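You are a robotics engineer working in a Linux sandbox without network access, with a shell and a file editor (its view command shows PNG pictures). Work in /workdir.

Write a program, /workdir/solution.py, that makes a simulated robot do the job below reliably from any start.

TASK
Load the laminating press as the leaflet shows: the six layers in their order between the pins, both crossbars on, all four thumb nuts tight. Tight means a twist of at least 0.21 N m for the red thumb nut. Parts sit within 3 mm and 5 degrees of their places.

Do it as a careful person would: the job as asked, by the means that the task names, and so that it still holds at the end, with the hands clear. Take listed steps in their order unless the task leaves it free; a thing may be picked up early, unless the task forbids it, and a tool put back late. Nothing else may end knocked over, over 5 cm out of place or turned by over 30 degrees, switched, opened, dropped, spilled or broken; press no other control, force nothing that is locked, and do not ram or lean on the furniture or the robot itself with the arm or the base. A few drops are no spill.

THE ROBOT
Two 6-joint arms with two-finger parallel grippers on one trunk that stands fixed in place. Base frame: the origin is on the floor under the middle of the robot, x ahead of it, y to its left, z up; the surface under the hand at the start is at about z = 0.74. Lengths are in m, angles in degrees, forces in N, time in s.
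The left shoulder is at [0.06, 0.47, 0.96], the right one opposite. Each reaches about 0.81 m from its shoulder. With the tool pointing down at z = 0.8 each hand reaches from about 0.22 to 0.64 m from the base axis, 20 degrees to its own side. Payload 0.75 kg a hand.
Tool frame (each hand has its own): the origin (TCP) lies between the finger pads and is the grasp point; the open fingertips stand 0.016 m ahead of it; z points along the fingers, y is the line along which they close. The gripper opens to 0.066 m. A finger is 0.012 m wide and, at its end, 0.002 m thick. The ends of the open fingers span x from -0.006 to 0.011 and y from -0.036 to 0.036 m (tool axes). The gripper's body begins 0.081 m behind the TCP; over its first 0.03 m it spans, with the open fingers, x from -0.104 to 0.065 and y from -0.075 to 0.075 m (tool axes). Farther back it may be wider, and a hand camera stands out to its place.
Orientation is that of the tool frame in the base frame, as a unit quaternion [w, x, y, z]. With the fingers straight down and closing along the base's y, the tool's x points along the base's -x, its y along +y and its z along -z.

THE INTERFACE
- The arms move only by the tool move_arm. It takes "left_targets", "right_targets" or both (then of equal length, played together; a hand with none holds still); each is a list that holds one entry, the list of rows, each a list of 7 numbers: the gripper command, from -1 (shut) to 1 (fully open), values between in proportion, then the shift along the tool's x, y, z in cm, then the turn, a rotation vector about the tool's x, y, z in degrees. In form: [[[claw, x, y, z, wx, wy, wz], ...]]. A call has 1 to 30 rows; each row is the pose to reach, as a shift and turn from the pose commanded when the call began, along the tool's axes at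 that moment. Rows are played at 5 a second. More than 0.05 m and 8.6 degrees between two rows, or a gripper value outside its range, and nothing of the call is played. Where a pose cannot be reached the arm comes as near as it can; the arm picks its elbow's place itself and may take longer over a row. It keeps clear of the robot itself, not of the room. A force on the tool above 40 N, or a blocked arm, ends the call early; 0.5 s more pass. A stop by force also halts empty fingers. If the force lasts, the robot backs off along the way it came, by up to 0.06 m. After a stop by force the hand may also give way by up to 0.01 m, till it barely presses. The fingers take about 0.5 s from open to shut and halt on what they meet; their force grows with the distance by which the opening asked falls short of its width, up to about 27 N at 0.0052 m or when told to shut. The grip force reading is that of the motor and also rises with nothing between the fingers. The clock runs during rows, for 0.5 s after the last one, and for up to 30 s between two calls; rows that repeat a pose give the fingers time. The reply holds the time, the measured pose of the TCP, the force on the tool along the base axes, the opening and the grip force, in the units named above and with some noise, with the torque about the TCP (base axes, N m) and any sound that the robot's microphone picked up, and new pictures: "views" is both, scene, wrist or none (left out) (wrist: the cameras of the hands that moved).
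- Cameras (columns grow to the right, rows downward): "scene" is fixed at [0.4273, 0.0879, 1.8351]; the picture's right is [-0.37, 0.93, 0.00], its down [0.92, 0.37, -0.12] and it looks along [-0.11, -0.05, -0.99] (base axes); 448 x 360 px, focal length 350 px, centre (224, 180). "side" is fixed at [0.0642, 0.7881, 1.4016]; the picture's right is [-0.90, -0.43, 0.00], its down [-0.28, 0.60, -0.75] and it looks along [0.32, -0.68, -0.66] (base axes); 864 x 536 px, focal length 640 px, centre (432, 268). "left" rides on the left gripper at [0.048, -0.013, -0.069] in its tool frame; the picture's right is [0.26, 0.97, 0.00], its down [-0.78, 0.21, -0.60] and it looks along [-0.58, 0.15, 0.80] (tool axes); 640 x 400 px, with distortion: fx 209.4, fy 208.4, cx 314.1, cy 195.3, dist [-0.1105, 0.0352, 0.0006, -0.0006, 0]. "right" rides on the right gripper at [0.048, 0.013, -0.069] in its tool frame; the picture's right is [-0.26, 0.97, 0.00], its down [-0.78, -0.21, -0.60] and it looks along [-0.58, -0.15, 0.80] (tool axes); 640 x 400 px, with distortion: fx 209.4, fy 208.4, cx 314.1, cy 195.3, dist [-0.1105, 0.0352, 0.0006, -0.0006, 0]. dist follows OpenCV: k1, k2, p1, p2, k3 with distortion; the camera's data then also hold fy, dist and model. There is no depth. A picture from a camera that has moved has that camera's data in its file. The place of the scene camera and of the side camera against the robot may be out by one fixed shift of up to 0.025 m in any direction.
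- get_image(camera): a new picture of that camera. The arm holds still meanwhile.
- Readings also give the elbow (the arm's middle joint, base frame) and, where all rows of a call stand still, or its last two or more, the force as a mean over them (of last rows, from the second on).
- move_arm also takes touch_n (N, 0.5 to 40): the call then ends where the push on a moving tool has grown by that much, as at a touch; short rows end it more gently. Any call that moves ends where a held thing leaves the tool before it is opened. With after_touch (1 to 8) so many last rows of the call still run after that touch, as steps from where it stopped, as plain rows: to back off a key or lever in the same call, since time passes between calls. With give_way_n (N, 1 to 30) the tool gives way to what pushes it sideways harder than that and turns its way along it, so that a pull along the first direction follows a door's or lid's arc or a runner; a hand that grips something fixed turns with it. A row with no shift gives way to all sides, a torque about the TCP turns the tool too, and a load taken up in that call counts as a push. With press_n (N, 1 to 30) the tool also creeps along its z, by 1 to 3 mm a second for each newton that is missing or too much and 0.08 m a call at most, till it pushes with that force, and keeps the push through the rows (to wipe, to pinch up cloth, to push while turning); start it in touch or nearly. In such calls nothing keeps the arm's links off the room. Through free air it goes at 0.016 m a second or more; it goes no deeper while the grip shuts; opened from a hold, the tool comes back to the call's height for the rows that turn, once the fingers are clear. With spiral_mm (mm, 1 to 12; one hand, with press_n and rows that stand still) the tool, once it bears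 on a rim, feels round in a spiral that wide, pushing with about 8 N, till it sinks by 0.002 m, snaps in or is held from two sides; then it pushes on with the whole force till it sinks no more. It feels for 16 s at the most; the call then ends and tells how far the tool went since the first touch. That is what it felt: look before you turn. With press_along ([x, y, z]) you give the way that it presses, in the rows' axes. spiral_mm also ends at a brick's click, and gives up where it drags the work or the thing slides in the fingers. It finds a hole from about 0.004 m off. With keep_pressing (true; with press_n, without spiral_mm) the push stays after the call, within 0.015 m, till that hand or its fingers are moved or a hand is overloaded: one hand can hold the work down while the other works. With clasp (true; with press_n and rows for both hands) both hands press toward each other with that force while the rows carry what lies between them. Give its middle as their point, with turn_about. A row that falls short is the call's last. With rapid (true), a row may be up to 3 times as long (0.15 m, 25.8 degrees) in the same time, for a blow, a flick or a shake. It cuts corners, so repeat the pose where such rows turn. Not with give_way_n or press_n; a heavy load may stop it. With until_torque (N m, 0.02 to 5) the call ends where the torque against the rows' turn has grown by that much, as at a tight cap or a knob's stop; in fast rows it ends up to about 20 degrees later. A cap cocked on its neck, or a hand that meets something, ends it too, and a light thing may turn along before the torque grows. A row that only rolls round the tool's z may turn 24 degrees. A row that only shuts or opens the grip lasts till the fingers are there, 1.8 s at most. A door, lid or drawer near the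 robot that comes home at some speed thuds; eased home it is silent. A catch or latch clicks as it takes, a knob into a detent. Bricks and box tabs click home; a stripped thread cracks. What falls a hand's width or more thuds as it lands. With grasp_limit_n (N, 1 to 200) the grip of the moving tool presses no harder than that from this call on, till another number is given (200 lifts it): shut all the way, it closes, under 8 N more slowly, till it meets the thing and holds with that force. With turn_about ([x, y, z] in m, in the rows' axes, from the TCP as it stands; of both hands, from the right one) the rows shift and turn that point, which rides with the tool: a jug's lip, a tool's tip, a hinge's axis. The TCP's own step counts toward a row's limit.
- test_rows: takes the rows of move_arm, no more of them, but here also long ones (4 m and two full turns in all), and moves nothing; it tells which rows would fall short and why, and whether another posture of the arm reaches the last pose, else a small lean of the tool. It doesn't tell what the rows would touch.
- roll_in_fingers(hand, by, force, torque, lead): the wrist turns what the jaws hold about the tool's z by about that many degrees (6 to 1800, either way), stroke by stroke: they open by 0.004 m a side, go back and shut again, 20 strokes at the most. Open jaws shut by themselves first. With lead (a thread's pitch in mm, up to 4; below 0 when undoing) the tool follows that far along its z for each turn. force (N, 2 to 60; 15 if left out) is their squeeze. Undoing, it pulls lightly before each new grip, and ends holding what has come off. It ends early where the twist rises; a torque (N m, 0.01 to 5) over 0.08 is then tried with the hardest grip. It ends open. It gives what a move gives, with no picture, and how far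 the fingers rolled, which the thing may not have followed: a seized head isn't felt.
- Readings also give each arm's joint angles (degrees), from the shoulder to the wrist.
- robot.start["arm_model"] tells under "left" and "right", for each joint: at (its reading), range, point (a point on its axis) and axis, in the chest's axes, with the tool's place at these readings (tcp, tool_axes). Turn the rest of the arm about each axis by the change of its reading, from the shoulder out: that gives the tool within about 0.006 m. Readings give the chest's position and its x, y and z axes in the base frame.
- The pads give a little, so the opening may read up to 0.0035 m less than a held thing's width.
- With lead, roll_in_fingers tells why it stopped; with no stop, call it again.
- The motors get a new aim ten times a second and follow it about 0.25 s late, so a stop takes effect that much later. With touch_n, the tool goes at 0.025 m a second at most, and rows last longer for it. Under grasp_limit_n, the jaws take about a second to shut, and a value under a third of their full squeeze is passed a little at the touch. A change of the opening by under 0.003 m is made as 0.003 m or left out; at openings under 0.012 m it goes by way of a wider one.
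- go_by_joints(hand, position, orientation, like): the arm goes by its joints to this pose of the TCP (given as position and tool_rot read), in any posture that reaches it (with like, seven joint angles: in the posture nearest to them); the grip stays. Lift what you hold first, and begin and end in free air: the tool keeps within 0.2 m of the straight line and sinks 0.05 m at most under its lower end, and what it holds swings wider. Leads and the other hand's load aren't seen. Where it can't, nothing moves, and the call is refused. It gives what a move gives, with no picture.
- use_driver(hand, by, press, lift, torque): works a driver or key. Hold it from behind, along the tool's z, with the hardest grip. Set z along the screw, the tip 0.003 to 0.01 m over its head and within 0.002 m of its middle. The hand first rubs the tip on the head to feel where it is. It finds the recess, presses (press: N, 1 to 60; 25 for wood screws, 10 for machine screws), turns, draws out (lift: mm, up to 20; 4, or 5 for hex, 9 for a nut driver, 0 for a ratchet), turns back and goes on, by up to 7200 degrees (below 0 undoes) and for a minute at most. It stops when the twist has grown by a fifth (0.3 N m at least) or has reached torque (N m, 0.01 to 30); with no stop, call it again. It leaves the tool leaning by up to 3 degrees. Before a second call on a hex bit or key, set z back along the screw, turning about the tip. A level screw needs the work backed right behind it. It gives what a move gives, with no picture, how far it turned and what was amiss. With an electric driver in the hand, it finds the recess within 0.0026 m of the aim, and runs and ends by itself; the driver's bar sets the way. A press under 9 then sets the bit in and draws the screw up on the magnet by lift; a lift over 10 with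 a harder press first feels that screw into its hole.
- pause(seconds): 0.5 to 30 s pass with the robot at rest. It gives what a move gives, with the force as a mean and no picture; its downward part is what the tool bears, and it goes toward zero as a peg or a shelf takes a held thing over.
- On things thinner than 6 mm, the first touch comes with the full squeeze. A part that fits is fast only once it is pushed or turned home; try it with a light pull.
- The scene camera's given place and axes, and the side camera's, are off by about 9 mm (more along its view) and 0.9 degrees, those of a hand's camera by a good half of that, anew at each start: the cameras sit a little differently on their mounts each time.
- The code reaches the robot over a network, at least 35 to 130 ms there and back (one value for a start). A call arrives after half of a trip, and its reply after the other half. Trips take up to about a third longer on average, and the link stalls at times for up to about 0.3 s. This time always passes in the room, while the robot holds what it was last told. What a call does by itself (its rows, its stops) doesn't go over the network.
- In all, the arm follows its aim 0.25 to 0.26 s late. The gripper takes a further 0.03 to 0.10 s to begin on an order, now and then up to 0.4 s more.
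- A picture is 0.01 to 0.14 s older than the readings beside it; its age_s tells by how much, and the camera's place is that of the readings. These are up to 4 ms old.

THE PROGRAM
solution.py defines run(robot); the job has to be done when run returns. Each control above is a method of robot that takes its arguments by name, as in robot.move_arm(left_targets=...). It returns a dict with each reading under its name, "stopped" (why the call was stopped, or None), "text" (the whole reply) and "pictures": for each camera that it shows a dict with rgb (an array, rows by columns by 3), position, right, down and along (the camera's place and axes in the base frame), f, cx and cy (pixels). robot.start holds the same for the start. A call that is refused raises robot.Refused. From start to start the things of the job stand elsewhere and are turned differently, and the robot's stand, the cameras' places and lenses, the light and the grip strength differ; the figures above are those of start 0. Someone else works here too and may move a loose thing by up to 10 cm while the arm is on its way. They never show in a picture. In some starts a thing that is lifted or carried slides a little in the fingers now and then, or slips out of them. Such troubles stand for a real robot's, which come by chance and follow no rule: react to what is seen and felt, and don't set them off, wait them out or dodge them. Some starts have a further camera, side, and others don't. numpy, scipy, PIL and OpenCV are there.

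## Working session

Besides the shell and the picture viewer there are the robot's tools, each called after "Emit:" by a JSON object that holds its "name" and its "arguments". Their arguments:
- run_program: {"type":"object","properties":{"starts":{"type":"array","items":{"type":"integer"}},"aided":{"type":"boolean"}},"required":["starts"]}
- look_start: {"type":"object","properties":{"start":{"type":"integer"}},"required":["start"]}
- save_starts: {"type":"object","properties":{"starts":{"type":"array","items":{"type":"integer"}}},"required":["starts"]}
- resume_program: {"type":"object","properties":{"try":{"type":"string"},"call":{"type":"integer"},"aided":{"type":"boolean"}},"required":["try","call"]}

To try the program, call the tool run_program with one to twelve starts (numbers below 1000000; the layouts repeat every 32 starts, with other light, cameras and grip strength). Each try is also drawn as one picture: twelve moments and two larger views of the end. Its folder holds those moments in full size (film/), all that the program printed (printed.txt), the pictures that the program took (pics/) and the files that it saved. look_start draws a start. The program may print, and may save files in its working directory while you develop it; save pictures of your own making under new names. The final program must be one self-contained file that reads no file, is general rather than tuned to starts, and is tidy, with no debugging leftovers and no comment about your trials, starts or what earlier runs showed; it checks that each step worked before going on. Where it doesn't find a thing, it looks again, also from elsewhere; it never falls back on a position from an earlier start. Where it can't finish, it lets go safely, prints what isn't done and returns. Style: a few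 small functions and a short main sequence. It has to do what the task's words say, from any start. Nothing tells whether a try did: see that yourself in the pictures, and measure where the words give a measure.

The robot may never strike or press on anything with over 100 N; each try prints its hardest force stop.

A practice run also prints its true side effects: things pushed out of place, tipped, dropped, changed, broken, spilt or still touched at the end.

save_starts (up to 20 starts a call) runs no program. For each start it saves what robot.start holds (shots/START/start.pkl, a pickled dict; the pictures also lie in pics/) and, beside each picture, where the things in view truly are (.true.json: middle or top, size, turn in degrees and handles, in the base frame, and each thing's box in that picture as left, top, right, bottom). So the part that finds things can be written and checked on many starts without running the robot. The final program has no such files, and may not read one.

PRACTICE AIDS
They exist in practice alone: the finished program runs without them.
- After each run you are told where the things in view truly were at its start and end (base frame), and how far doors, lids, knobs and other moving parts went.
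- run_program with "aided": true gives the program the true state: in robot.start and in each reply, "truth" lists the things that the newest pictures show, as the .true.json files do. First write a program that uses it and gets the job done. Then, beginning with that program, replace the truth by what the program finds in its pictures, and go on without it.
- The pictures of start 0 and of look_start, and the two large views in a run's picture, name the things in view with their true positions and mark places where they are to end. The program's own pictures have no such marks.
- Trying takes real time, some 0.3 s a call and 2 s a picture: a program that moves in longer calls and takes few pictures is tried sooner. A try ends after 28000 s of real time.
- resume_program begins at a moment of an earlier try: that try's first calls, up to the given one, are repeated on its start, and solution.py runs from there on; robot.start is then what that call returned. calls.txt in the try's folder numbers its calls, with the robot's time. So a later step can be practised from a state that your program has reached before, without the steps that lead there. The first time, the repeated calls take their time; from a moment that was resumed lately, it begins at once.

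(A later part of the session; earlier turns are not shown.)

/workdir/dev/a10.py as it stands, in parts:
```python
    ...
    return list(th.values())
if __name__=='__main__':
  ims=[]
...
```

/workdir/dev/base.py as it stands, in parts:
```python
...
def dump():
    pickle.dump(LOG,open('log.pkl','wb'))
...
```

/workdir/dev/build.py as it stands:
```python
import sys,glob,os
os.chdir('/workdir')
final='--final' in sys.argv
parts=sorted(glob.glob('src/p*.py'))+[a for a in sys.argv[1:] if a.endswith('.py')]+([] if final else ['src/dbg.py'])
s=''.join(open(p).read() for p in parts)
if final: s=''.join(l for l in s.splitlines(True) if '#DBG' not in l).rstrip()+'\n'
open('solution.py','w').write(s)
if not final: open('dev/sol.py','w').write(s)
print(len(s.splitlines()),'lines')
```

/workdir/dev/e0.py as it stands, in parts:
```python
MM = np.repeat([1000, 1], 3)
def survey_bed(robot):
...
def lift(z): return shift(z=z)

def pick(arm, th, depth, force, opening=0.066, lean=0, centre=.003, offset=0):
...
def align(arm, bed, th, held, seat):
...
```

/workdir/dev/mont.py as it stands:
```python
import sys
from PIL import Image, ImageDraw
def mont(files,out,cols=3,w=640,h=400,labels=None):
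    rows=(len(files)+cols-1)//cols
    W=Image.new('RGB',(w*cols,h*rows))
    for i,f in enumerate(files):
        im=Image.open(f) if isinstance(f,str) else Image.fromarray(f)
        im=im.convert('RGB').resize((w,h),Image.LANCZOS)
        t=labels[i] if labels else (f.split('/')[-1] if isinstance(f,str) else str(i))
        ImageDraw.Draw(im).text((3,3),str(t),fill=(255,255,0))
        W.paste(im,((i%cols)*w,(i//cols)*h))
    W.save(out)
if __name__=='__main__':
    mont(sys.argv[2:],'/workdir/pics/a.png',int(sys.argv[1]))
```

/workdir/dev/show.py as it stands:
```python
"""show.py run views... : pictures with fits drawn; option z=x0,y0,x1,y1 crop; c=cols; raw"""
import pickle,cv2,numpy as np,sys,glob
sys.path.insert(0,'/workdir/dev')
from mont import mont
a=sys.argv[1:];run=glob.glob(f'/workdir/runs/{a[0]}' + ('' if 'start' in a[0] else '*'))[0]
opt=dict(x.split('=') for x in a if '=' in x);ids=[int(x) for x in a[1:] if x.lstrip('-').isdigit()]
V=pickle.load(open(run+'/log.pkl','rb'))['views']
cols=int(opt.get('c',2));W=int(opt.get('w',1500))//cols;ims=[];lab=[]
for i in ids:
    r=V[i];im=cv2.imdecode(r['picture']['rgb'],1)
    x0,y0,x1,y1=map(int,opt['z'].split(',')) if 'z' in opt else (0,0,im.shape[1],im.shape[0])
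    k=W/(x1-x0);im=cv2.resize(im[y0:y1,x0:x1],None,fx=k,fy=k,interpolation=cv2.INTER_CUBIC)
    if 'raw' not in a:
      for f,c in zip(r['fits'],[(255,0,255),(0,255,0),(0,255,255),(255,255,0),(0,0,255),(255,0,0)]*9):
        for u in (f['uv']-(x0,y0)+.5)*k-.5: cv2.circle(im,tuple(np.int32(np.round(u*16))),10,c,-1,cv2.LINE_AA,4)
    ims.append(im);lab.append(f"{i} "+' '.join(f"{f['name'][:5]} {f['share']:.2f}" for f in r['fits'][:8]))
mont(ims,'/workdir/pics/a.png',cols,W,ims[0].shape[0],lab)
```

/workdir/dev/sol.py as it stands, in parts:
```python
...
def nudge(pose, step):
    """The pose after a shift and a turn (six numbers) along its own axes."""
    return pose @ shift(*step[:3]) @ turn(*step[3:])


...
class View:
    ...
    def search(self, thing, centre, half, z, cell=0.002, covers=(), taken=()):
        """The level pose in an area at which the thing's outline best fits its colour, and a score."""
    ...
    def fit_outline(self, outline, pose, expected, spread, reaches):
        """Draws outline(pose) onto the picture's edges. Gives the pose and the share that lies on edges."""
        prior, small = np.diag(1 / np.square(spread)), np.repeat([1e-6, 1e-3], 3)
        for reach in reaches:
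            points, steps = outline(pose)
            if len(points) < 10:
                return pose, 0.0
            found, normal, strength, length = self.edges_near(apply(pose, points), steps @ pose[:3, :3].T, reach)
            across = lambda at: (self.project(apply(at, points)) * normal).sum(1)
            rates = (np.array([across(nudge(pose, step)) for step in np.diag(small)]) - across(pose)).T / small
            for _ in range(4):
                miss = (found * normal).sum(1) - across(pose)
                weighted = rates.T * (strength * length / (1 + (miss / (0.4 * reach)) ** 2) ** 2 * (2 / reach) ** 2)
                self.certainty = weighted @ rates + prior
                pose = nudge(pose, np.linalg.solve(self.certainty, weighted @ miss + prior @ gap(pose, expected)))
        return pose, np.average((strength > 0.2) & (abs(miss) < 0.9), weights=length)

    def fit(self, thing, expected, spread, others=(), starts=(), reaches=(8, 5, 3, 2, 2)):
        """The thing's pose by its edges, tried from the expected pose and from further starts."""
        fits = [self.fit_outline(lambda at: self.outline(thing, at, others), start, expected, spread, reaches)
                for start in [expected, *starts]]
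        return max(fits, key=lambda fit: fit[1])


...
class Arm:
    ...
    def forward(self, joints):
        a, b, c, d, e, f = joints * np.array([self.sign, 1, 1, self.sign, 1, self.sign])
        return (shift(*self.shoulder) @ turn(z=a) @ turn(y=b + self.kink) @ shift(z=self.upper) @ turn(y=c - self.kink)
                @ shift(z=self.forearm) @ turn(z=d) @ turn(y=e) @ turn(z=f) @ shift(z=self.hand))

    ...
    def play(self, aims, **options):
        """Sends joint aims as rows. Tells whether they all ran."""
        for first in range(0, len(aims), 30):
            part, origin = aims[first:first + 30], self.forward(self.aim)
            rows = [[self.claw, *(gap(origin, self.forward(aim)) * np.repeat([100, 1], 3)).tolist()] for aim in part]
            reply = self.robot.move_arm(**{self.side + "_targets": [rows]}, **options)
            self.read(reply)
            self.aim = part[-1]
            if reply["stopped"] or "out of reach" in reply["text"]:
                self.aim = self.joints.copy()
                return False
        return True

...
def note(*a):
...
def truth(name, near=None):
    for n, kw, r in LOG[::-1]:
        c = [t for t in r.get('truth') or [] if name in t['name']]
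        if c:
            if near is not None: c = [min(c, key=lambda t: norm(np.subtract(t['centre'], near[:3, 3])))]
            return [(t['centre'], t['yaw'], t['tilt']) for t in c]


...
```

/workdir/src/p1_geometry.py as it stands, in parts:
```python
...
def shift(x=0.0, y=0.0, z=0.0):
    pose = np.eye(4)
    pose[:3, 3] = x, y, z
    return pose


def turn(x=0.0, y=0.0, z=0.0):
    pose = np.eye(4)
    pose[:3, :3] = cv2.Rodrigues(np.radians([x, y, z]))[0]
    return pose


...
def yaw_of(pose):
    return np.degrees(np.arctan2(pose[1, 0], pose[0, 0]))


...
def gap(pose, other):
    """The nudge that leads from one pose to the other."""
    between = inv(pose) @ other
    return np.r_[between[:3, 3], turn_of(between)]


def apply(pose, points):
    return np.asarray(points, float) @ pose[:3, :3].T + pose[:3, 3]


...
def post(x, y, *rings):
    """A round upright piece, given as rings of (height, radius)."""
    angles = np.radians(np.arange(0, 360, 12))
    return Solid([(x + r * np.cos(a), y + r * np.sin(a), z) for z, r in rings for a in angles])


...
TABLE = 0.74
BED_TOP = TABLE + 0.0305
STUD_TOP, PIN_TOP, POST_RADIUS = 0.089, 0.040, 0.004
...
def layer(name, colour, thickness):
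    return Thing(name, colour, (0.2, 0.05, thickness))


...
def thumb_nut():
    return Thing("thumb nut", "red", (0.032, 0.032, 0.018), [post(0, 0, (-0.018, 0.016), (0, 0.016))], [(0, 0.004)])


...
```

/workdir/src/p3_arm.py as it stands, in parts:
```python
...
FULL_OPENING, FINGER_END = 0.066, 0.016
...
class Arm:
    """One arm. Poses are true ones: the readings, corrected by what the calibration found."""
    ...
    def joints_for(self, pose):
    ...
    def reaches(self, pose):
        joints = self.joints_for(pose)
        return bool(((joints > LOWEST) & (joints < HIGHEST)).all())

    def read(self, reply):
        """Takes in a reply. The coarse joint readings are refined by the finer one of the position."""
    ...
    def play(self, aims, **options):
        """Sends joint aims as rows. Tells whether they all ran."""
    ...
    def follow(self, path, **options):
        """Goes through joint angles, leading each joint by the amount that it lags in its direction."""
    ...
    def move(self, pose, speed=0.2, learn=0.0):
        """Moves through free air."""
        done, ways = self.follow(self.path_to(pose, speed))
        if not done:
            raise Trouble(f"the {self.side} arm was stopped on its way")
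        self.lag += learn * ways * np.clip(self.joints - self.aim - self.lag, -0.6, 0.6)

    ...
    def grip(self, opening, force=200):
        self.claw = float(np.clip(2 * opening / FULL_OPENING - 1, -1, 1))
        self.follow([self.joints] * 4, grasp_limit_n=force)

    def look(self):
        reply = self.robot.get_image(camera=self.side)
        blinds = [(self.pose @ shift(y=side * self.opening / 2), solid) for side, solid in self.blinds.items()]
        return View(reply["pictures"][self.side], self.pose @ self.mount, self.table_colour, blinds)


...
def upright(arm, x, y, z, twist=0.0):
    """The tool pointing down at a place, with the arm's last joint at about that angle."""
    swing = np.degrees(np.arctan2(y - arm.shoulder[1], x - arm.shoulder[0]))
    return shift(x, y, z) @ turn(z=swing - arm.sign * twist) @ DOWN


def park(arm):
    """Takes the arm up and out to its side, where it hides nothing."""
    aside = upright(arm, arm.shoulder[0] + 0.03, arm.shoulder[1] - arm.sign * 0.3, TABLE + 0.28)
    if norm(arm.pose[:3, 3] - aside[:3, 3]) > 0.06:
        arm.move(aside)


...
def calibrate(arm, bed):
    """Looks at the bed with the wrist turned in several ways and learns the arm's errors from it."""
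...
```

View /workdir/pics/a.png

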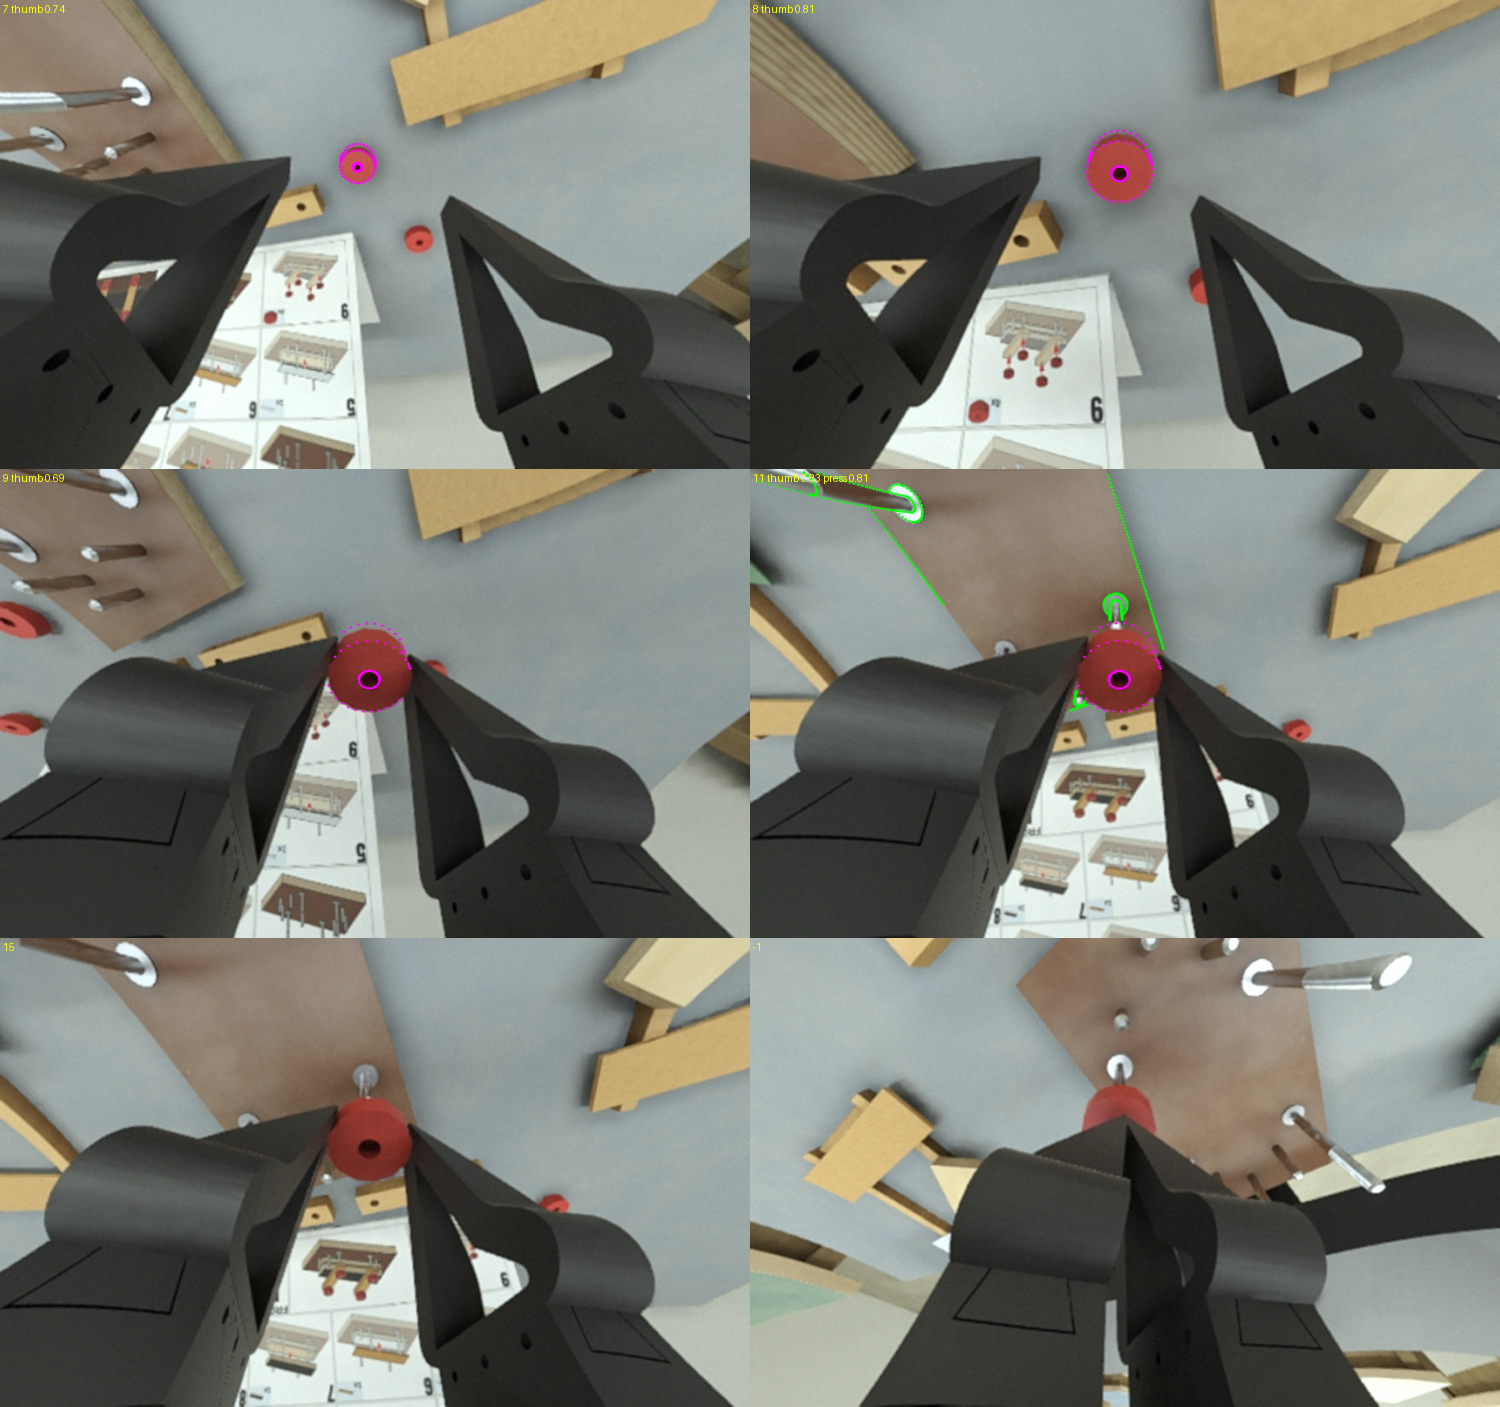

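```bash
cd /workdir && cat > dev/b3.py <<'E'
import pickle,cv2,numpy as np,sys
sys.path.insert(0,'dev')
from mont import mont
V=pickle.load(open('runs/007_start0/log.pkl','rb'))['views']
ims=[]
for i,x,y,h in [(8,315,143,50),(9,315,172,55),(11,315,165,55),(9,35,130,35),(7,357,204,20),(11,540,222,20)]:
    im=cv2.imdecode(V[i]['picture']['rgb'],1);ims.append(np.uint8(np.clip(im[y-h:y+h,x-h:x+h]*1.5,0,255)))
mont(ims,'pics/a.png',3,450,450)
E
python3 dev/b3.py
```

```text
(no output)
```

View /workdir/pics/a.png

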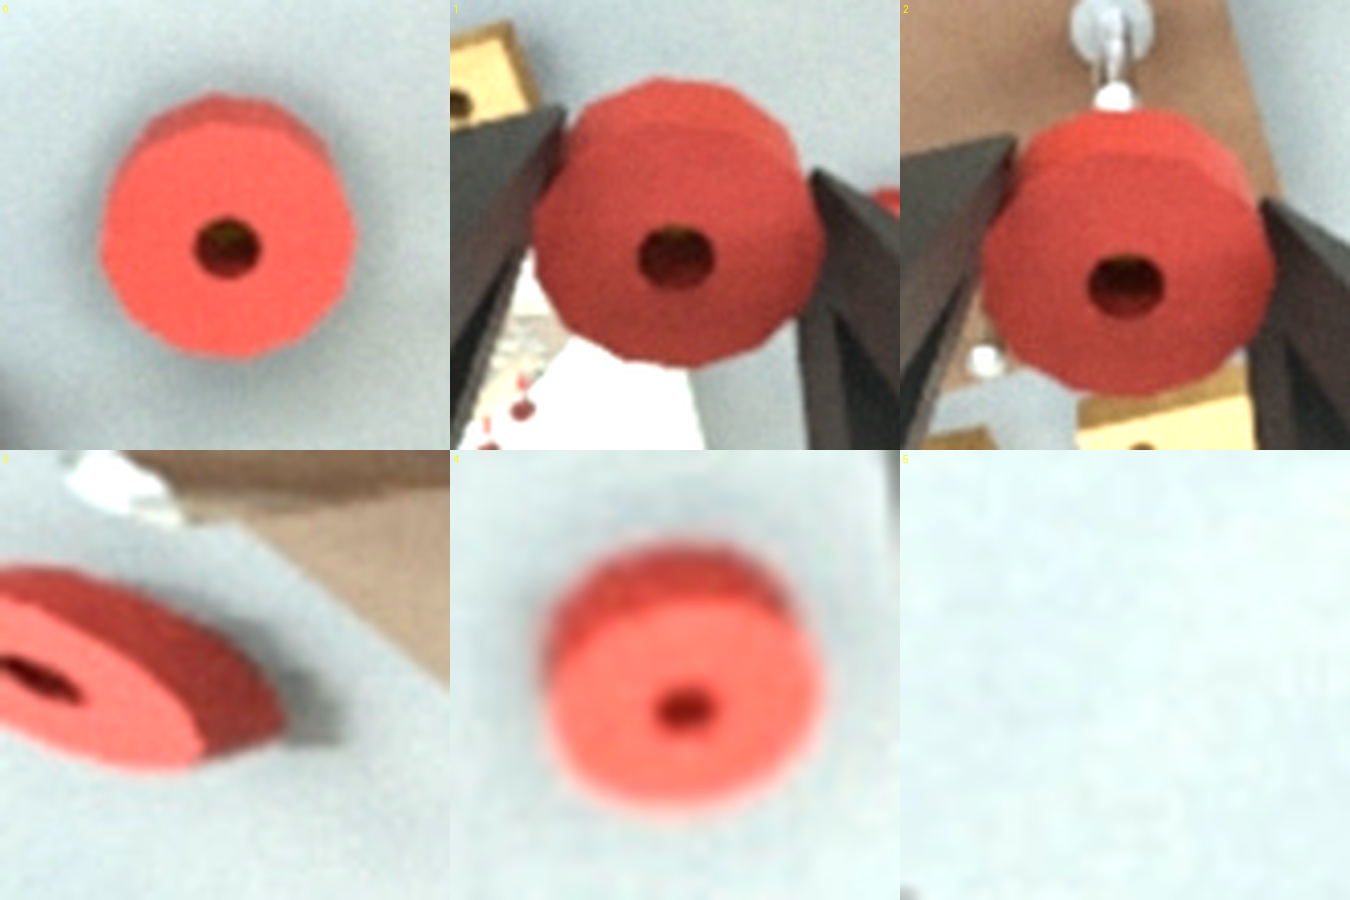

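```bash
cd /workdir && python3 - <<'E'
import re
p='src/p1_geometry.py';s=open(p).read()
s=s.replace("[post(0, 0, (-0.018, 0.016), (0, 0.016))], [(0, 0.004)]","[post(0, 0, (-0.012, 0.0159), (0, 0.0159))], [(0, 0.0042)]")
open(p,'w').write(s)
p='src/p3_arm.py';s=open(p).read()
s=s.replace("""        self.follow([self.joints] * 4, grasp_limit_n=force)
""","""        for _ in range(4):
            before = self.opening
            self.play([self.aim], grasp_limit_n=force)
            if min(abs(self.opening - before), abs(self.opening - opening) / 5) < 0.0003:
                return
""")
open(p,'w').write(s)
E
cat >> dev/e0.py <<'E'
def put(arm, bed, th, held, seat, above, g=None):
    seat = min((seat, seat @ turn(z=180)), key=lambda s: abs(arm.joints_for(bed.pose @ s @ inv(held))[5]) + 500 * (not arm.reaches(bed.pose @ s @ inv(held))))
    at = lambda h: shift(z=h + th.size[2] - seat[2, 3]) @ seat
    arm.move(bed.pose @ at(STUD_TOP + .02) @ inv(held))
    held = align(arm, bed, th, held, at(above + .005))
    G = bed.pose @ seat @ inv(held)
    if above - .008 > seat[2, 3] - th.size[2]:
        arm.move(bed.pose @ at(above - .008) @ inv(held), .015); note('in', gap(G, arm.pose) * MM)
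    arm.move(lift(.002) @ G, .02); note('low', gap(G, arm.pose) * MM)
    v = arm.look(); seen, share = v.fit(th, arm.pose @ held, (.003, .001, .003, 2, 5, 2)); note('  seen', gap(bed.pose @ seat, seen) * MM, share)
    arm.grip(th.size[1] + .008); arm.move(lift(.11) @ G, .1); arm.grip(.066)
    v = arm.look(); th.pose = bed.pose @ seat; b, s2 = v.fit(bed, bed.pose, (.005, .005, .002, .4, .4, 1), [th], reaches=(5, 3, 2, 2))
    seen, share = v.fit(th, b @ seat, (.003, .003, .003, 2, 2, 2)); note('PLACED', th.name, gap(b @ seat, seen) * MM, share, truth(th.name, seen), truth('bed'))

def set_down(arm, th, held, P):
    G = P @ inv(held)
    arm.move(lift(.1) @ G); arm.move(lift(.01) @ G, .1); arm.move(lift(-.001) @ G, .02); arm.grip(.066); arm.move(lift(.12) @ G); th.pose = P

E
cat > dev/e3.py <<'E'
def run(robot):
    L, R = Arm(robot, 'left'), Arm(robot, 'right')
    park(L); park(R)
    bed, v = survey_bed(robot)
    def T(th, x, y, z, yaw): th.pose = shift(x + .033, y - .017, z) @ turn(z=yaw); return th
    c1 = T(layer('cork', 'tan', .005), .433, -.29, .759, -104); c2 = T(layer('cork', 'tan', .005), .428, .392, .759, -82)
    gr = T(layer('green', 'green', .002), .273, -.25, .756, -104); wh = T(layer('white', 'white', .002), .27, .37, .756, -82)
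    ply = T(layer('plywood', 'plywood', .015), .292, .344, .771, 150); caul = T(layer('caul', 'black', .018), .285, -.252, .774, 102)
    calibrate(L, bed); park(L); calibrate(R, bed)
    # drag
    p = apply(bed.pose, [-.055, -.05, .075]); G = upright(R, *p, 90) @ shift(-.003, 0, -FINGER_END)
    R.move(lift(.04) @ G); R.grip(.025); R.move(G, .05); R.grip(0); note('stud', R.opening)
    for d in (.005, .01, .02, .03, .04):
        R.move(shift(y=-d) @ G, .02); R.look(); note('drag', d, (R.pose - G)[:3, 3] * 1000, gap(G, R.pose)[3:], R.reply['right_wrist_force'], R.opening, truth('bed'))
    R.move(R.pose); R.grip(.03); R.move(lift(.08) @ G); R.grip(.066)
    v = R.look(); g, sc = v.search(bed, bed.pose[:2, 3], (.06, .06), BED_TOP, .003); g = g @ turn(z=180 * (g[:3, 0] @ bed.pose[:3, 0] < 0))
    bed.pose, share = v.fit(bed, g, (.01, .01, .002, .4, .4, 4), reaches=(12, 8, 5, 3, 2, 2)); note('bed', g, bed.pose, share)
    put(R, bed, c1, pick(R, c1, .006, 10), shift(z=.005), PIN_TOP)
    set_down(R, caul, pick(R, caul, .012, 200), shift(.42, -.48, TABLE + .018) @ turn(z=yaw_of(caul.pose)))
    put(R, bed, gr, pick(R, gr, .004, 8), shift(z=.007), PIN_TOP)
    park(R)
    put(L, bed, ply, pick(L, ply, .011, 200), shift(z=.022), PIN_TOP)
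    set_down(L, wh, pick(L, wh, .003, 8), shift(.40, .17, TABLE + .002) @ turn(z=0))
    put(L, bed, wh, pick(L, wh, .003, 8), shift(z=.024), PIN_TOP)
    put(L, bed, c2, pick(L, c2, .006, 10), shift(z=.029), PIN_TOP)
    park(L)
    put(R, bed, caul, pick(R, caul, .012, 200), shift(z=.047), PIN_TOP)
    park(R)
    pickle.dump(dict(bed=bed.pose, arms={a.side: {k: getattr(a, k) for k in ('bias', 'base', 'mount', 'lag', 'aim', 'table_colour', 'claw')} for a in (L, R)}), open('state.pkl', 'wb'))
E
python3 dev/build.py dev/e0.py dev/e3.py
```

```text
723 lines
```

Emit:
{"name": "run_program", "arguments": {"starts": [0], "aided": true}}

```text
start 0: the program ran to its end; ended at 612 s after 377 calls; force stops 0; side effects: none; picture: runs/008_start0/film.png
truly, at the start (base frame, m): press bed middle [0.347, 0.044, 0.8], turned 9.0 degrees; cork pad middle [0.428, 0.392, 0.756], turned -82.0 degrees; green backing strip middle [0.273, -0.25, 0.755], turned -104.0 degrees; plywood core middle [0.292, 0.344, 0.763], turned 150.0 degrees; white laminate strip middle [0.27, 0.37, 0.755], turned -82.0 degrees; cork pad middle [0.433, -0.29, 0.756], turned -104.0 degrees; black caul middle [0.285, -0.252, 0.765], turned 102.0 degrees; beech crossbar middle [0.528, 0.132, 0.749], turned -86.0 degrees; beech crossbar middle [0.538, -0.037, 0.749], turned -88.0 degrees; red thumb nut middle [0.595, 0.295, 0.749], turned 92.0 degrees; red thumb nut middle [0.494, 0.248, 0.749], turned 86.0 degrees; red thumb nut middle [0.451, -0.089, 0.749], turned -55.0 degrees; red thumb nut middle [0.561, -0.246, 0.749], turned -83.0 degrees; batten rest middle [0.349, 0.381, 0.747], turned -82.0 degrees; batten rest middle [0.355, -0.271, 0.747], turned -104.0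 degrees; leaflet middle [0.671, 0.011, 0.873], turned -90.0 degrees
truly, at the end (base frame, m): press bed middle [0.334, 0.016, 0.8], turned 17.0 degrees; cork pad middle [0.333, 0.016, 0.796], turned 17.0 degrees; green backing strip middle [0.334, 0.015, 0.776], turned -163.0 degrees; plywood core middle [0.334, 0.016, 0.784], turned -163.0 degrees; white laminate strip middle [0.334, 0.015, 0.793], turned 17.0 degrees; cork pad middle [0.334, 0.015, 0.772], turned -163.0 degrees; black caul middle [0.334, 0.014, 0.813], turned -163.0 degrees; beech crossbar middle [0.528, 0.132, 0.749], turned -86.0 degrees; beech crossbar middle [0.538, -0.037, 0.749], turned -88.0 degrees; red thumb nut middle [0.595, 0.295, 0.749], turned 92.0 degrees; red thumb nut middle [0.494, 0.248, 0.749], turned 86.0 degrees; red thumb nut middle [0.451, -0.089, 0.749], turned -55.0 degrees; red thumb nut middle [0.561, -0.246, 0.749], turned -83.0 degrees
```

```bash
cd /workdir && grep -v calib runs/008*/trace.txt | cut -c1-230
```

```text
18 v6: bias [0.90 0.22 -0.29 -0.89 -1.60 2.58] [0.0305 -0.0135 0.0001] [0.0002 -0.0002 -0. -0.15 -0.0604 -0.0575]
33 v12: bias [-0.48 -0.18 0.0958 -0.50 0.37 1.25] [0.0289 -0.0132 -0.0024] [-0. 0.0002 -0. 0.18 0.059 0.0515]
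38 v12: stud 0.0072
40 v13: drag 0.005 [1.66 -1.29 -0.34] [-0.84 0.23 0.15] [10.2, 21.5, -3.8] 0.0072 [([0.347, 0.044, 0.8], 9.0, 0)]
42 v14: drag 0.01 [0.80 -8.66 -0.58] [-0.51 0.21 -0.24] [10.2, 21.7, -3.0] 0.0072 [([0.344, 0.038, 0.8], 11.0, 0)]
44 v15: drag 0.02 [-0.79 -17.79 -0.67] [-0.75 0.38 -0.44] [9.5, 21.6, -3.2] 0.0072 [([0.34, 0.031, 0.8], 13.0, 0)]
46 v16: drag 0.03 [-1.14 -26.64 -0.53] [-0.92 0.47 -0.58] [8.6, 20.6, -2.8] 0.0072 [([0.337, 0.024, 0.8], 15.0, 0)]
48 v17: drag 0.04 [-1.94 -35.94 -0.53] [-0.94 0.28 0.0379] [5.0, 12.3, -6.0] 0.0072 [([0.334, 0.016, 0.8], 17.0, 0)]
52 v18: bed <0.3668 -0.0002 0.7705 y18.0 t0.0> <0.3669 -0.0008 0.7706 y16.7 t0.1> 0.8236
55 v19: far cork <0.4640 -0.3090 0.7590 y-105.0 t0.0> 0.7437 <0.4625 -0.3079 0.7570 y-104.7 t0.0> 0.9765 [([0.433, -0.29, 0.756], -104.0, 0)]
59 v20: near <0.4627 -0.3072 0.7572 y-104.7 t0.2> 0.9917
60 v20: down [-1.90 0.47 -1.16 -0.11 -0.48 -0.26]
65 v20: settled [0.0245 -0.16 -0.0417 -0.0707 -0.14 0.17]
67 v20: gripped 0.0494 8.2 [-0.0694 -0.0859 -0.0426 -0.0195 -0.0818 0.33]
70 v21: held [0.46 -0.11 0.55 -0.12 -0.15 -0.0779] 0.9597 0.0494 [([0.439, -0.289, 0.903], -105.0, 1)]
81 v22: align [-0.15 0.0228 -0.0948 0.30 0.0478 0.0049] 0.98 [0.39 0.67 0.0401 0.33 -0.0794 0.0514] 0.8051 off [-0.61 0.0615 0.34 0.22 -0.28 -0.0718]
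83 v23: align [0.0726 -0.0087 -0.0009 0.0732 -0.0054 -0.0087] 0.9623 [-0.34 0.067 0.75 0.0076 0.0939 -0.0638] 0.7629 off [-0.47 0.0249 -1.79 0.56 0.12 -0.14]
84 v23: in [0.25 -0.0267 -30.36 0.0383 0.19 -0.0254]
85 v23: low [0.13 -0.15 -1.91 0.79 -0.14 -0.15]
86 v24:   seen [-0.11 0.27 2.39 1.37 -0.65 0.0293] 1
90 v25: PLACED cork [0.37 0.55 -0.89 0.0633 0.45 -0.0075] 1 [([0.334, 0.015, 0.772], -163.0, 0)] [([0.334, 0.016, 0.8], 17.0, 0)]
93 v26: far caul <0.3160 -0.2690 0.7740 y102.0 t0.0> 0.4596 <0.3147 -0.2676 0.7731 y101.2 t0.3> 0.9774 [([0.285, -0.252, 0.765], 102.0, 0)]
96 v27: near <0.3145 -0.2670 0.7727 y101.1 t0.2> 0.9778
97 v27: down [-1.27 -0.81 -0.84 0.14 -0.43 0.31]
105 v27: settled [-0.65 0.33 -0.86 -0.0623 -0.0336 -0.0943]
107 v27: gripped 0.0494 26.9 [0.0992 0.39 -0.79 0.085 0.41 -0.0423]
110 v28: held [0.27 0.56 -0.23 -0.28 0.0835 -0.13] 0.9821 0.0494 [([0.289, -0.251, 0.914], 102.0, 2)]
118 v29: far green <0.3040 -0.2650 0.7560 y-105.0 t0.0> 0.9505 <0.3031 -0.2650 0.7538 y-104.9 t0.2> 1 [([0.273, -0.25, 0.755], -104.0, 0)]
120 v30: near <0.3027 -0.2648 0.7545 y-104.8 t0.3> 1
121 v30: down [1.08 0.57 -0.18 -0.0723 0.46 -0.16]
129 v30: settled [-0.30 0.20 -0.11 -0.43 -0.19 0.0256]
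131 v30: gripped 0.0494 7.5 [2.27 0.0738 -0.11 -0.42 0.52 -0.0577]
134 v31: held [-1.21 -0.32 -0.0287 -0.12 -0.23 0.051] 0.9869 0.0494 [([0.277, -0.247, 0.907], -104.0, 2)]
145 v32: align [0.86 0.0126 -0.15 0.14 0.35 0.14] 0.9629 [0.0886 -0.0005 -0.68 0.0461 -0.0082 0.0605] 0.7759 off [0.59 0.79 0.68 0.48 0.39 -0.26]
152 v33: align [0.18 -0.0115 -0.0136 0.13 0.04 0.0182] 0.9669 [0.0683 0.17 -0.23 -0.0026 -0.0423 -0.0818] 0.8007 off [0.45 0.19 -0.46 -0.12 0.0669 0.17]
153 v33: in [1.66 -0.28 -26.51 0.25 0.48 -0.23]
154 v33: low [1.12 -0.32 -3.14 0.31 0.39 -0.14]
155 v34:   seen [0.99 0.45 3.43 0.34 -1.83 0.0491] 1
159 v35: PLACED green [0.73 0.54 -1.27 -0.0843 0.62 -0.026] 1 [([0.334, 0.015, 0.776], -163.0, 0)] [([0.334, 0.016, 0.8], 17.0, 0)]
164 v36: far plywood <0.3290 0.3290 0.7710 y150.0 t0.0> 0.8675 <0.3290 0.3282 0.7714 y149.3 t0.5> 0.9965 [([0.292, 0.344, 0.763], 150.0, 0)]
170 v37: near <0.3285 0.3281 0.7708 y149.2 t0.4> 1
171 v37: down [-1.51 -0.96 -0.83 0.37 -0.29 -0.25]
179 v37: settled [-1.13 0.86 -0.82 0.12 -0.19 0.18]
181 v37: gripped 0.0494 27.2 [-1.16 1.01 -0.83 0.0769 -0.20 0.27]
184 v38: held [-0.40 -1.03 0.0094 0.14 -0.20 0.0007] 0.9928 0.0494 [([0.295, 0.345, 0.91], 150.0, 2)]
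195 v39: align [-0.0483 0.0126 0.0287 -0.10 0.048 -0.0208] 0.9623 [-0.13 -0.60 0.13 -0.61 0.089 0.13] 0.6441 off [-0.36 -0.38 0.23 -1.00 -0.50 -0.24]
203 v40: align [-0.015 0.0155 -0.0657 -0.20 0.0012 0.0108] 0.9742 [-0.28 -0.25 0.10 -0.0986 0.0377 0.0183] 0.6955 off [-0.50 -0.27 0.18 -0.31 0.0903 0.12]
204 v40: in [-0.11 0.55 -23.23 -0.23 -0.0082 0.0601]
205 v40: low [0.0572 0.70 -1.13 0.0048 0.10 0.14]
206 v41:   seen [0.48 -0.70 1.39 0.0121 1.14 -0.27] 0.9938
210 v42: PLACED plywood [1.28 -0.51 0.54 0.0577 0.30 -0.0516] 1 [([0.334, 0.016, 0.784], -163.0, 0)] [([0.334, 0.016, 0.8], 17.0, 0)]
213 v43: far white <0.3070 0.3550 0.7560 y-84.0 t0.0> 0.9026 <0.3060 0.3549 0.7566 y-83.2 t0.4> 1 [([0.27, 0.37, 0.755], -82.0, 0)]
215 v44: near <0.3060 0.3547 0.7563 y-83.2 t0.3> 1
216 v44: down [-0.44 -2.67 0.41 0.22 -0.37 -0.22]
224 v44: settled [-0.43 -0.31 -0.15 0.30 -0.38 -0.37]
226 v44: gripped 0.0494 8 [0.36 -0.0251 -0.15 0.17 -0.18 -0.42]
229 v45: held [-0.28 -0.0788 -0.0102 -0.55 -0.12 -0.01] 1 0.0494 [([0.273, 0.37, 0.907], -82.0, 3)]
237 v46: far white <0.4000 0.1740 0.7420 y0.0 t0.0> 0.9613 <0.3999 0.1736 0.7422 y-0.1 t0.1> 1 [([0.365, 0.19, 0.741], 1.0, 0)]
246 v47: near <0.3996 0.1735 0.7420 y-0.2 t0.2> 1
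247 v47: down [0.82 1.95 -1.28 -0.0492 0.0125 0.33]
255 v47: settled [-1.77 0.32 -1.24 0.14 -0.19 -0.96]
257 v47: gripped 0.0498 7 [0.26 -2.06 -1.14 0.16 0.19 -0.85]
260 v48: held [-0.43 -2.15 0.22 0.0611 -0.10 0.12] 0.8854 0.0494 [([0.363, 0.189, 0.883], 1.0, 0)]
270 v49: align [-0.89 0.034 1.49 1.04 -0.72 1.21] 0.993 [-0.0081 0.37 -0.15 -0.0027 -0.10 -0.21] 0.7096 off [-0.64 -0.32 1.63 1.08 -0.55 1.48]
276 v50: align [0.0553 -0.0639 -0.13 0.55 -0.0089 -0.001] 0.986 [-0.20 -0.0871 0.23 -0.34 -0.0725 -0.0675] 0.6958 off [0.15 0.0339 -0.43 0.71 -0.19 0.045]
277 v50: in [1.44 -0.17 -6.23 -0.30 0.14 0.0753]
278 v50: low [1.11 -0.12 -1.11 -0.40 0.15 -0.0541]
279 v51:   seen [-1.24 -0.0347 1.74 1.73 0.81 0.0271] 1
283 v52: PLACED white [-1.81 0.24 1.06 0.0395 -0.41 -0.0706] 1 [([0.333, 0.016, 0.793], 17.0, 0)] [([0.334, 0.016, 0.8], 17.0, 0)]
287 v53: far cork <0.4670 0.3750 0.7590 y-84.0 t0.0> 0.7436 <0.4647 0.3748 0.7582 y-83.1 t0.2> 0.9741 [([0.428, 0.392, 0.756], -82.0, 0)]
292 v54: near <0.4647 0.3744 0.7585 y-83.1 t0.2> 0.9719
293 v54: down [-0.65 -2.60 3.33 0.40 0.0774 0.16]
295 v54: settled [-0.25 0.19 0.0217 -0.15 0.14 -0.11]
297 v54: gripped 0.0494 8.2 [-0.47 -0.13 0.20 -0.12 0.17 0.0536]
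300 v55: held [0.37 -0.0865 0.26 -0.04 0.16 0.0619] 0.986 0.0494 [([0.428, 0.393, 0.897], -82.0, 0)]
311 v56: align [-0.64 0.0227 0.14 0.0005 0.48 -0.01] 0.9866 [0.27 -0.0067 -0.12 0.0231 0.032 0.0251] 0.6957 off [-1.08 1.23 0.94 0.43 0.41 -0.0806]
319 v57: align [0.11 0.0085 -0.0422 -0.0112 0.0213 -0.005] 0.9873 [0.0275 0.53 0.16 -0.15 -0.074 0.043] 0.7462 off [0.19 -0.83 -1.11 -0.002 0.16 -0.0008]
320 v57: in [0.0475 -0.31 -5.92 -0.066 -0.0943 -0.15]
321 v57: low [0.14 -0.44 -0.42 -0.0187 -0.0173 -0.11]
322 v58:   seen [-0.42 -0.48 0.68 0.58 -0.82 -0.0483] 0.9962
326 v59: PLACED cork [-3.00 -0.0865 2.41 0.10 -0.60 -0.10] 1 [([0.334, 0.016, 0.796], 17.0, 0)] [([0.334, 0.016, 0.8], 17.0, 0)]
331 v60: far caul <0.4180 -0.4760 0.7580 y99.0 t0.0> 0.4202 <0.4186 -0.4780 0.7580 y100.6 t1.1> 0.9472 [([0.391, -0.46, 0.749], 101.0, 0)]
339 v61: near <0.4187 -0.4790 0.7562 y100.7 t0.6> 0.9939
340 v61: down [1.21 -0.89 0.80 0.16 0.53 -0.26]
346 v61: settled [-0.29 -0.11 -0.19 0.36 -0.44 0.0543]
348 v61: gripped 0.0494 26.2 [-0.42 -0.13 -0.19 0.37 -0.50 0.064]
351 v62: held [0.0329 0.0726 -0.35 0.0233 0.56 0.0549] 1 0.0494 [([0.389, -0.463, 0.887], 101.0, 0)]
358 v63: align [0.29 0.17 -0.34 -0.0924 0.18 0.12] 0.9588 [0.48 -0.0019 -0.10 1.14 0.0363 0.12] 0.7697 off [0.78 -1.39 -0.24 0.87 0.0923 0.0779]
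368 v64: align [0.18 -0.0294 0.15 -0.14 0.0366 0.0186] 0.9414 [-0.15 -0.30 0.094 0.0361 0.0036 0.0244] 0.777 off [1.48 0.0977 -1.07 -0.0703 -0.43 0.19]
369 v64: in [-1.92 -3.98 -9.64 1.19 -0.66 0.14]
370 v64: low [-2.06 -3.29 -8.97 0.60 -0.30 0.20]
371 v65:   seen [-2.12 2.95 9.96 1.66 -0.19 -0.64] 0.987
375 v66: PLACED caul [0.76 -0.24 4.56 1.01 0.20 0.18] 0.7537 [([0.334, 0.014, 0.813], -163.0, 14)] [([0.334, 0.016, 0.8], 17.0, 0)]
377 v66: cpu 18.4
```

```bash
cd /workdir
cat > dev/b4.py <<'E'
import pickle,cv2,numpy as np,sys,types
sys.path.insert(0,'/workdir/dev')
from sol import *
def moves(run,start):
    log=pickle.load(open(f'/workdir/runs/{run}/log.pkl','rb'))['log']
    rb=types.SimpleNamespace(start=pickle.load(open(f'/workdir/shots/{start}/start.pkl','rb')))
    A={s:Arm(rb,s) for s in('left','right')};out=[]
    for i,(n,kw,r) in enumerate(log):
        for s,a in A.items():
            if n=='move_arm' and s+'_targets' in kw:
                O=a.forward(a.aim);q0=a.joints.copy();a0=a.aim.copy()
                aims=np.array([a.joints_for(nudge(O,np.array(row[1:])/np.repeat([100,1],3))) for row in kw[s+'_targets'][0]])
                a.read(r);a.aim=aims[-1]
                out.append(dict(i=i+1,side=s,q0=q0,a0=a0,aims=aims,q=a.joints.copy(),r=r,arm=a))
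                if r['stopped'] or 'out of reach' in r['text']: a.aim=a.joints.copy()
            else: a.read(r)
    return out
if __name__=='__main__':
    M=moves('008_start0',0)
    f=lambda v:' '.join(f'{x:5.2f}' for x in v)
    for m in M:
        if 120<m['i']<132 or 358<m['i']<371 or 170<m['i']<180: print(m['i'],m['side'][0],len(m['aims']),'da',f(m['aims'][-1]-m['a0']),'| dq',f(m['q']-m['q0']),'| lag',f(m['q']-m['aims'][-1]))
E
python3 dev/b4.py
```

```text
Traceback (most recent call last):
  File "/workdir/dev/b4.py", line 19, in <module>
    M=moves('008_start0',0)
  File "/workdir/dev/b4.py", line 16, in moves
    else: a.read(r)
          ~~~~~~^^^
  File "/workdir/dev/sol.py", line 385, in read
    self.reply, self.opening = reply, reply[self.side + "_opening"]
                                      ~~~~~^^^^^^^^^^^^^^^^^^^^^^^^
KeyError: 'left_opening'
```

```bash
cd /workdir && sed -i "s/            else: a.read(r)/            elif s+'_opening' in r: a.read(r)/" dev/b4.py && python3 dev/b4.py
```

```text
121 r 8 da  0.02  4.12  1.44  0.47 -4.53 -0.75 | dq  0.18  4.30  0.38  0.09 -4.41 -0.40 | lag -0.05 -0.91 -0.45  0.18  0.52 -0.09
122 r 2 da  0.01 -1.38 -0.59 -0.51  0.15  1.01 | dq -0.08  0.02 -0.00  0.01 -0.31  0.20 | lag -0.14  0.50  0.14  0.70  0.06 -0.91
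123 r 2 da -0.08  0.02 -0.00  0.48 -0.04 -0.98 | dq -0.21  0.00  0.00  0.50  0.00 -1.20 | lag -0.27  0.48  0.14  0.71  0.11 -1.12
124 r 2 da -0.21  0.00  0.00  0.46 -0.04 -0.10 | dq -0.08  0.00 -0.00  0.41 -0.00  0.00 | lag -0.14  0.48  0.14  0.66  0.15 -1.03
125 r 2 da -0.08  0.00 -0.00  0.23 -0.03 -0.52 | dq -0.01 -0.00  0.01 -0.00  0.00  0.00 | lag -0.06  0.48  0.15  0.43  0.18 -0.51
126 r 2 da -0.01 -0.00  0.01  0.18 -0.04 -0.15 | dq  0.01  0.00 -0.01  0.00 -0.00  0.00 | lag -0.05  0.48  0.14  0.25  0.22 -0.35
127 r 2 da  0.01  0.00 -0.01  0.15 -0.03 -0.12 | dq -0.00 -0.01 -0.00  0.10 -0.20  0.00 | lag -0.06  0.47  0.14  0.19  0.05 -0.23
128 r 2 da -0.00 -0.01 -0.00  0.10  0.39 -0.14 | dq  0.04  0.00  0.00  0.41  0.00 -0.40 | lag -0.02  0.48  0.15  0.51 -0.34 -0.49
129 r 2 da  0.04  0.00  0.00 -0.79  0.10  0.84 | dq -0.00 -0.00  0.00 -0.20  0.10  0.20 | lag -0.06  0.48  0.14  1.10 -0.33 -1.13
130 r 1 da  0.00  0.00  0.00  0.00  0.00  0.00 | dq -0.03 -0.00  0.01 -0.71  0.61  0.50 | lag -0.09  0.47  0.16  0.38  0.28 -0.63
131 r 1 da  0.00  0.00  0.00  0.00  0.00  0.00 | dq  0.01  0.00 -0.01  0.00 -0.00  0.00 | lag -0.08  0.47  0.15  0.39  0.27 -0.63
171 l 9 da -0.36  7.29  1.28  0.97 -7.47 -0.83 | dq -0.18  6.01  0.79  1.11 -7.11 -0.80 | lag  0.23 -0.65 -0.51  0.59  0.18 -0.40
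172 l 2 da  0.18 -1.28 -0.47 -0.49  0.75  0.29 | dq -0.01  0.01 -0.01 -0.10  0.69  0.00 | lag  0.04  0.64 -0.06  0.98  0.12 -0.68
173 l 2 da -0.01  0.01 -0.01 -0.30 -0.37  0.14 | dq  0.03  0.01  0.01 -0.19 -0.20  0.00 | lag  0.09  0.64 -0.03  1.10  0.29 -0.82
174 l 2 da  0.03  0.01  0.01 -0.28 -0.07  0.27 | dq  0.00  0.00  0.00  0.00  0.00  0.00 | lag  0.06  0.63 -0.04  1.38  0.36 -1.09
175 l 2 da -0.00  0.00  0.00 -0.25 -0.06  0.24 | dq -0.00 -0.03 -0.01 -0.80  0.00  0.70 | lag  0.06  0.60 -0.06  0.83  0.42 -0.63
176 l 2 da -0.00 -0.03 -0.01  1.47  0.21 -1.09 | dq -0.05  0.00  0.01  1.58  0.00 -1.70 | lag  0.01  0.63 -0.04  0.94  0.22 -1.24
177 l 2 da -0.05  0.00  0.01 -1.03 -0.24  0.67 | dq  0.00  0.01 -0.01 -0.80 -0.01  0.70 | lag  0.06  0.64 -0.05  1.17  0.46 -1.21
178 l 2 da  0.00  0.01 -0.01 -0.16 -0.03  0.35 | dq -0.01  0.01  0.00 -0.10 -0.40  0.50 | lag  0.05  0.64 -0.04  1.23  0.09 -1.06
179 l 2 da -0.01  0.01  0.00 -0.07  0.39 -0.37 | dq -0.18 -0.00  0.00 -0.09  0.00 -0.40 | lag -0.12  0.63 -0.04  1.21 -0.30 -1.09
359 r 2 da -0.46 -1.71  1.48  0.72 -1.22 -0.51 | dq -0.47 -0.02  0.49  0.61 -0.60 -0.50 | lag -0.02  2.12 -0.92 -0.14  0.66  0.09
360 r 2 da  0.10 -0.00  0.00 -0.00  0.00  0.78 | dq  0.02 -0.00  0.49  0.01 -0.41  0.40 | lag -0.10  2.11 -0.42 -0.14  0.25 -0.30
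361 r 3 da -0.08 -0.42  0.15  0.07 -0.05 -0.78 | dq -0.02 -0.16  0.06  0.19  0.04 -0.60 | lag -0.04  2.37 -0.52 -0.01  0.33 -0.11
362 r 2 da  0.11 -0.33  0.11 -2.14 -0.07  1.59 | dq  0.02 -0.58  0.39 -1.99 -0.22  1.70 | lag -0.13  2.12 -0.24  0.14  0.19 -0.01
363 r 3 da -0.09  2.92 -0.98  2.07  0.43 -1.45 | dq -0.01  0.18 -0.22  1.80  0.29 -1.30 | lag -0.05 -0.62  0.51 -0.14  0.05  0.14
364 r 2 da -0.01 -1.37  0.41  0.22 -0.41 -0.21 | dq -0.01 -0.02  0.09  0.30 -0.60 -0.40 | lag -0.05  0.74  0.19 -0.06 -0.15 -0.05
365 r 2 da -0.01 -0.02  0.09 -0.83  0.12  1.14 | dq  0.01  0.01 -0.02 -0.40  0.18  0.80 | lag -0.03  0.77  0.08  0.37 -0.09 -0.38
366 r 2 da  0.01  0.01 -0.02  0.81  0.08 -1.06 | dq  0.00  0.00 -0.00  0.10 -0.00 -0.30 | lag -0.04  0.76  0.10 -0.34 -0.17  0.38
367 r 2 da  0.00  0.00 -0.00  0.18  0.07 -0.26 | dq  0.01 -0.01  0.04  0.40  0.44 -0.60 | lag -0.02  0.75  0.14 -0.11  0.20  0.04
369 r 7 da  0.01  2.25  1.13 -2.05 -1.58  0.98 | dq  0.08  0.39  0.29 -1.71 -0.61  0.80 | lag  0.04 -1.11 -0.70  0.23  1.17 -0.14
370 r 5 da  0.08  0.08  0.05  1.75 -0.13 -0.74 | dq -0.20  0.06  0.01  0.70 -0.22 -0.30 | lag -0.24 -1.12 -0.74 -0.82  1.08  0.30
```

```bash
cd /workdir && cat > dev/e4.py <<'E'
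def run(robot):
    L = Arm(robot, 'left'); out = []
    for x, y in ((.29, .34), (.36, 0.0)):
        L.move(upright(L, x, y, .90))
        for j in range(6):
            rec = []; a0 = L.aim.copy()
            for d in [.3] * 7 + [-.3] * 14 + [1.5, -1.5, 2.1]:
                L.play([L.aim + np.eye(6)[j] * d]); q = [L.joints - a0]
                L.read(robot.pause(seconds=1.0)); q.append(L.joints - a0)
                if abs(d) > 1: L.play([L.aim]); 
                q.append(L.joints - a0)
                rec.append([L.aim - a0] + q)
            out.append(np.array(rec))
    pickle.dump(out, open('steps.pkl', 'wb'))
E
python3 dev/build.py dev/e4.py
```

```text
637 lines
```

Emit:
{"name": "run_program", "arguments": {"starts": [0], "aided": true}}

```text
start 0: the program ran to its end; ended at 761 s after 614 calls; force stops 0; side effects: none; picture: runs/009_start0/film.png
truly, at the start (base frame, m): press bed middle [0.347, 0.044, 0.8], turned 9.0 degrees; cork pad middle [0.428, 0.392, 0.756], turned -82.0 degrees; green backing strip middle [0.273, -0.25, 0.755], turned -104.0 degrees; plywood core middle [0.292, 0.344, 0.763], turned 150.0 degrees; white laminate strip middle [0.27, 0.37, 0.755], turned -82.0 degrees; cork pad middle [0.433, -0.29, 0.756], turned -104.0 degrees; black caul middle [0.285, -0.252, 0.765], turned 102.0 degrees; beech crossbar middle [0.528, 0.132, 0.749], turned -86.0 degrees; beech crossbar middle [0.538, -0.037, 0.749], turned -88.0 degrees; red thumb nut middle [0.595, 0.295, 0.749], turned 92.0 degrees; red thumb nut middle [0.494, 0.248, 0.749], turned 86.0 degrees; red thumb nut middle [0.451, -0.089, 0.749], turned -55.0 degrees; red thumb nut middle [0.561, -0.246, 0.749], turned -83.0 degrees; batten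 rest middle [0.349, 0.381, 0.747], turned -82.0 degrees; batten rest middle [0.355, -0.271, 0.747], turned -104.0 degrees; leaflet middle [0.671, 0.011, 0.873], turned -90.0 degrees
truly, at the end (base frame, m): press bed middle [0.347, 0.044, 0.8], turned 9.0 degrees; cork pad middle [0.428, 0.392, 0.756], turned -82.0 degrees; green backing strip middle [0.273, -0.25, 0.755], turned -104.0 degrees; plywood core middle [0.292, 0.344, 0.763], turned 150.0 degrees; white laminate strip middle [0.27, 0.37, 0.755], turned -82.0 degrees; cork pad middle [0.433, -0.29, 0.756], turned -104.0 degrees; black caul middle [0.285, -0.252, 0.765], turned 102.0 degrees; beech crossbar middle [0.528, 0.132, 0.749], turned -86.0 degrees; beech crossbar middle [0.538, -0.037, 0.749], turned -88.0 degrees; red thumb nut middle [0.595, 0.295, 0.749], turned 92.0 degrees; red thumb nut middle [0.494, 0.248, 0.749], turned 86.0 degrees; red thumb nut middle [0.451, -0.089, 0.749], turned -55.0 degrees; red thumb nut middle [0.561, -0.246, 0.749], turned -83.0 degrees; batten rest middle [0.355, -0.271, 0.747], turned -104.0 degrees; leaflet middle [0.671, 0.011, 0.873], turned -90.0 degrees; batten rest middle [0.349, 0.381, 0.747], turned -82.0 degrees
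```

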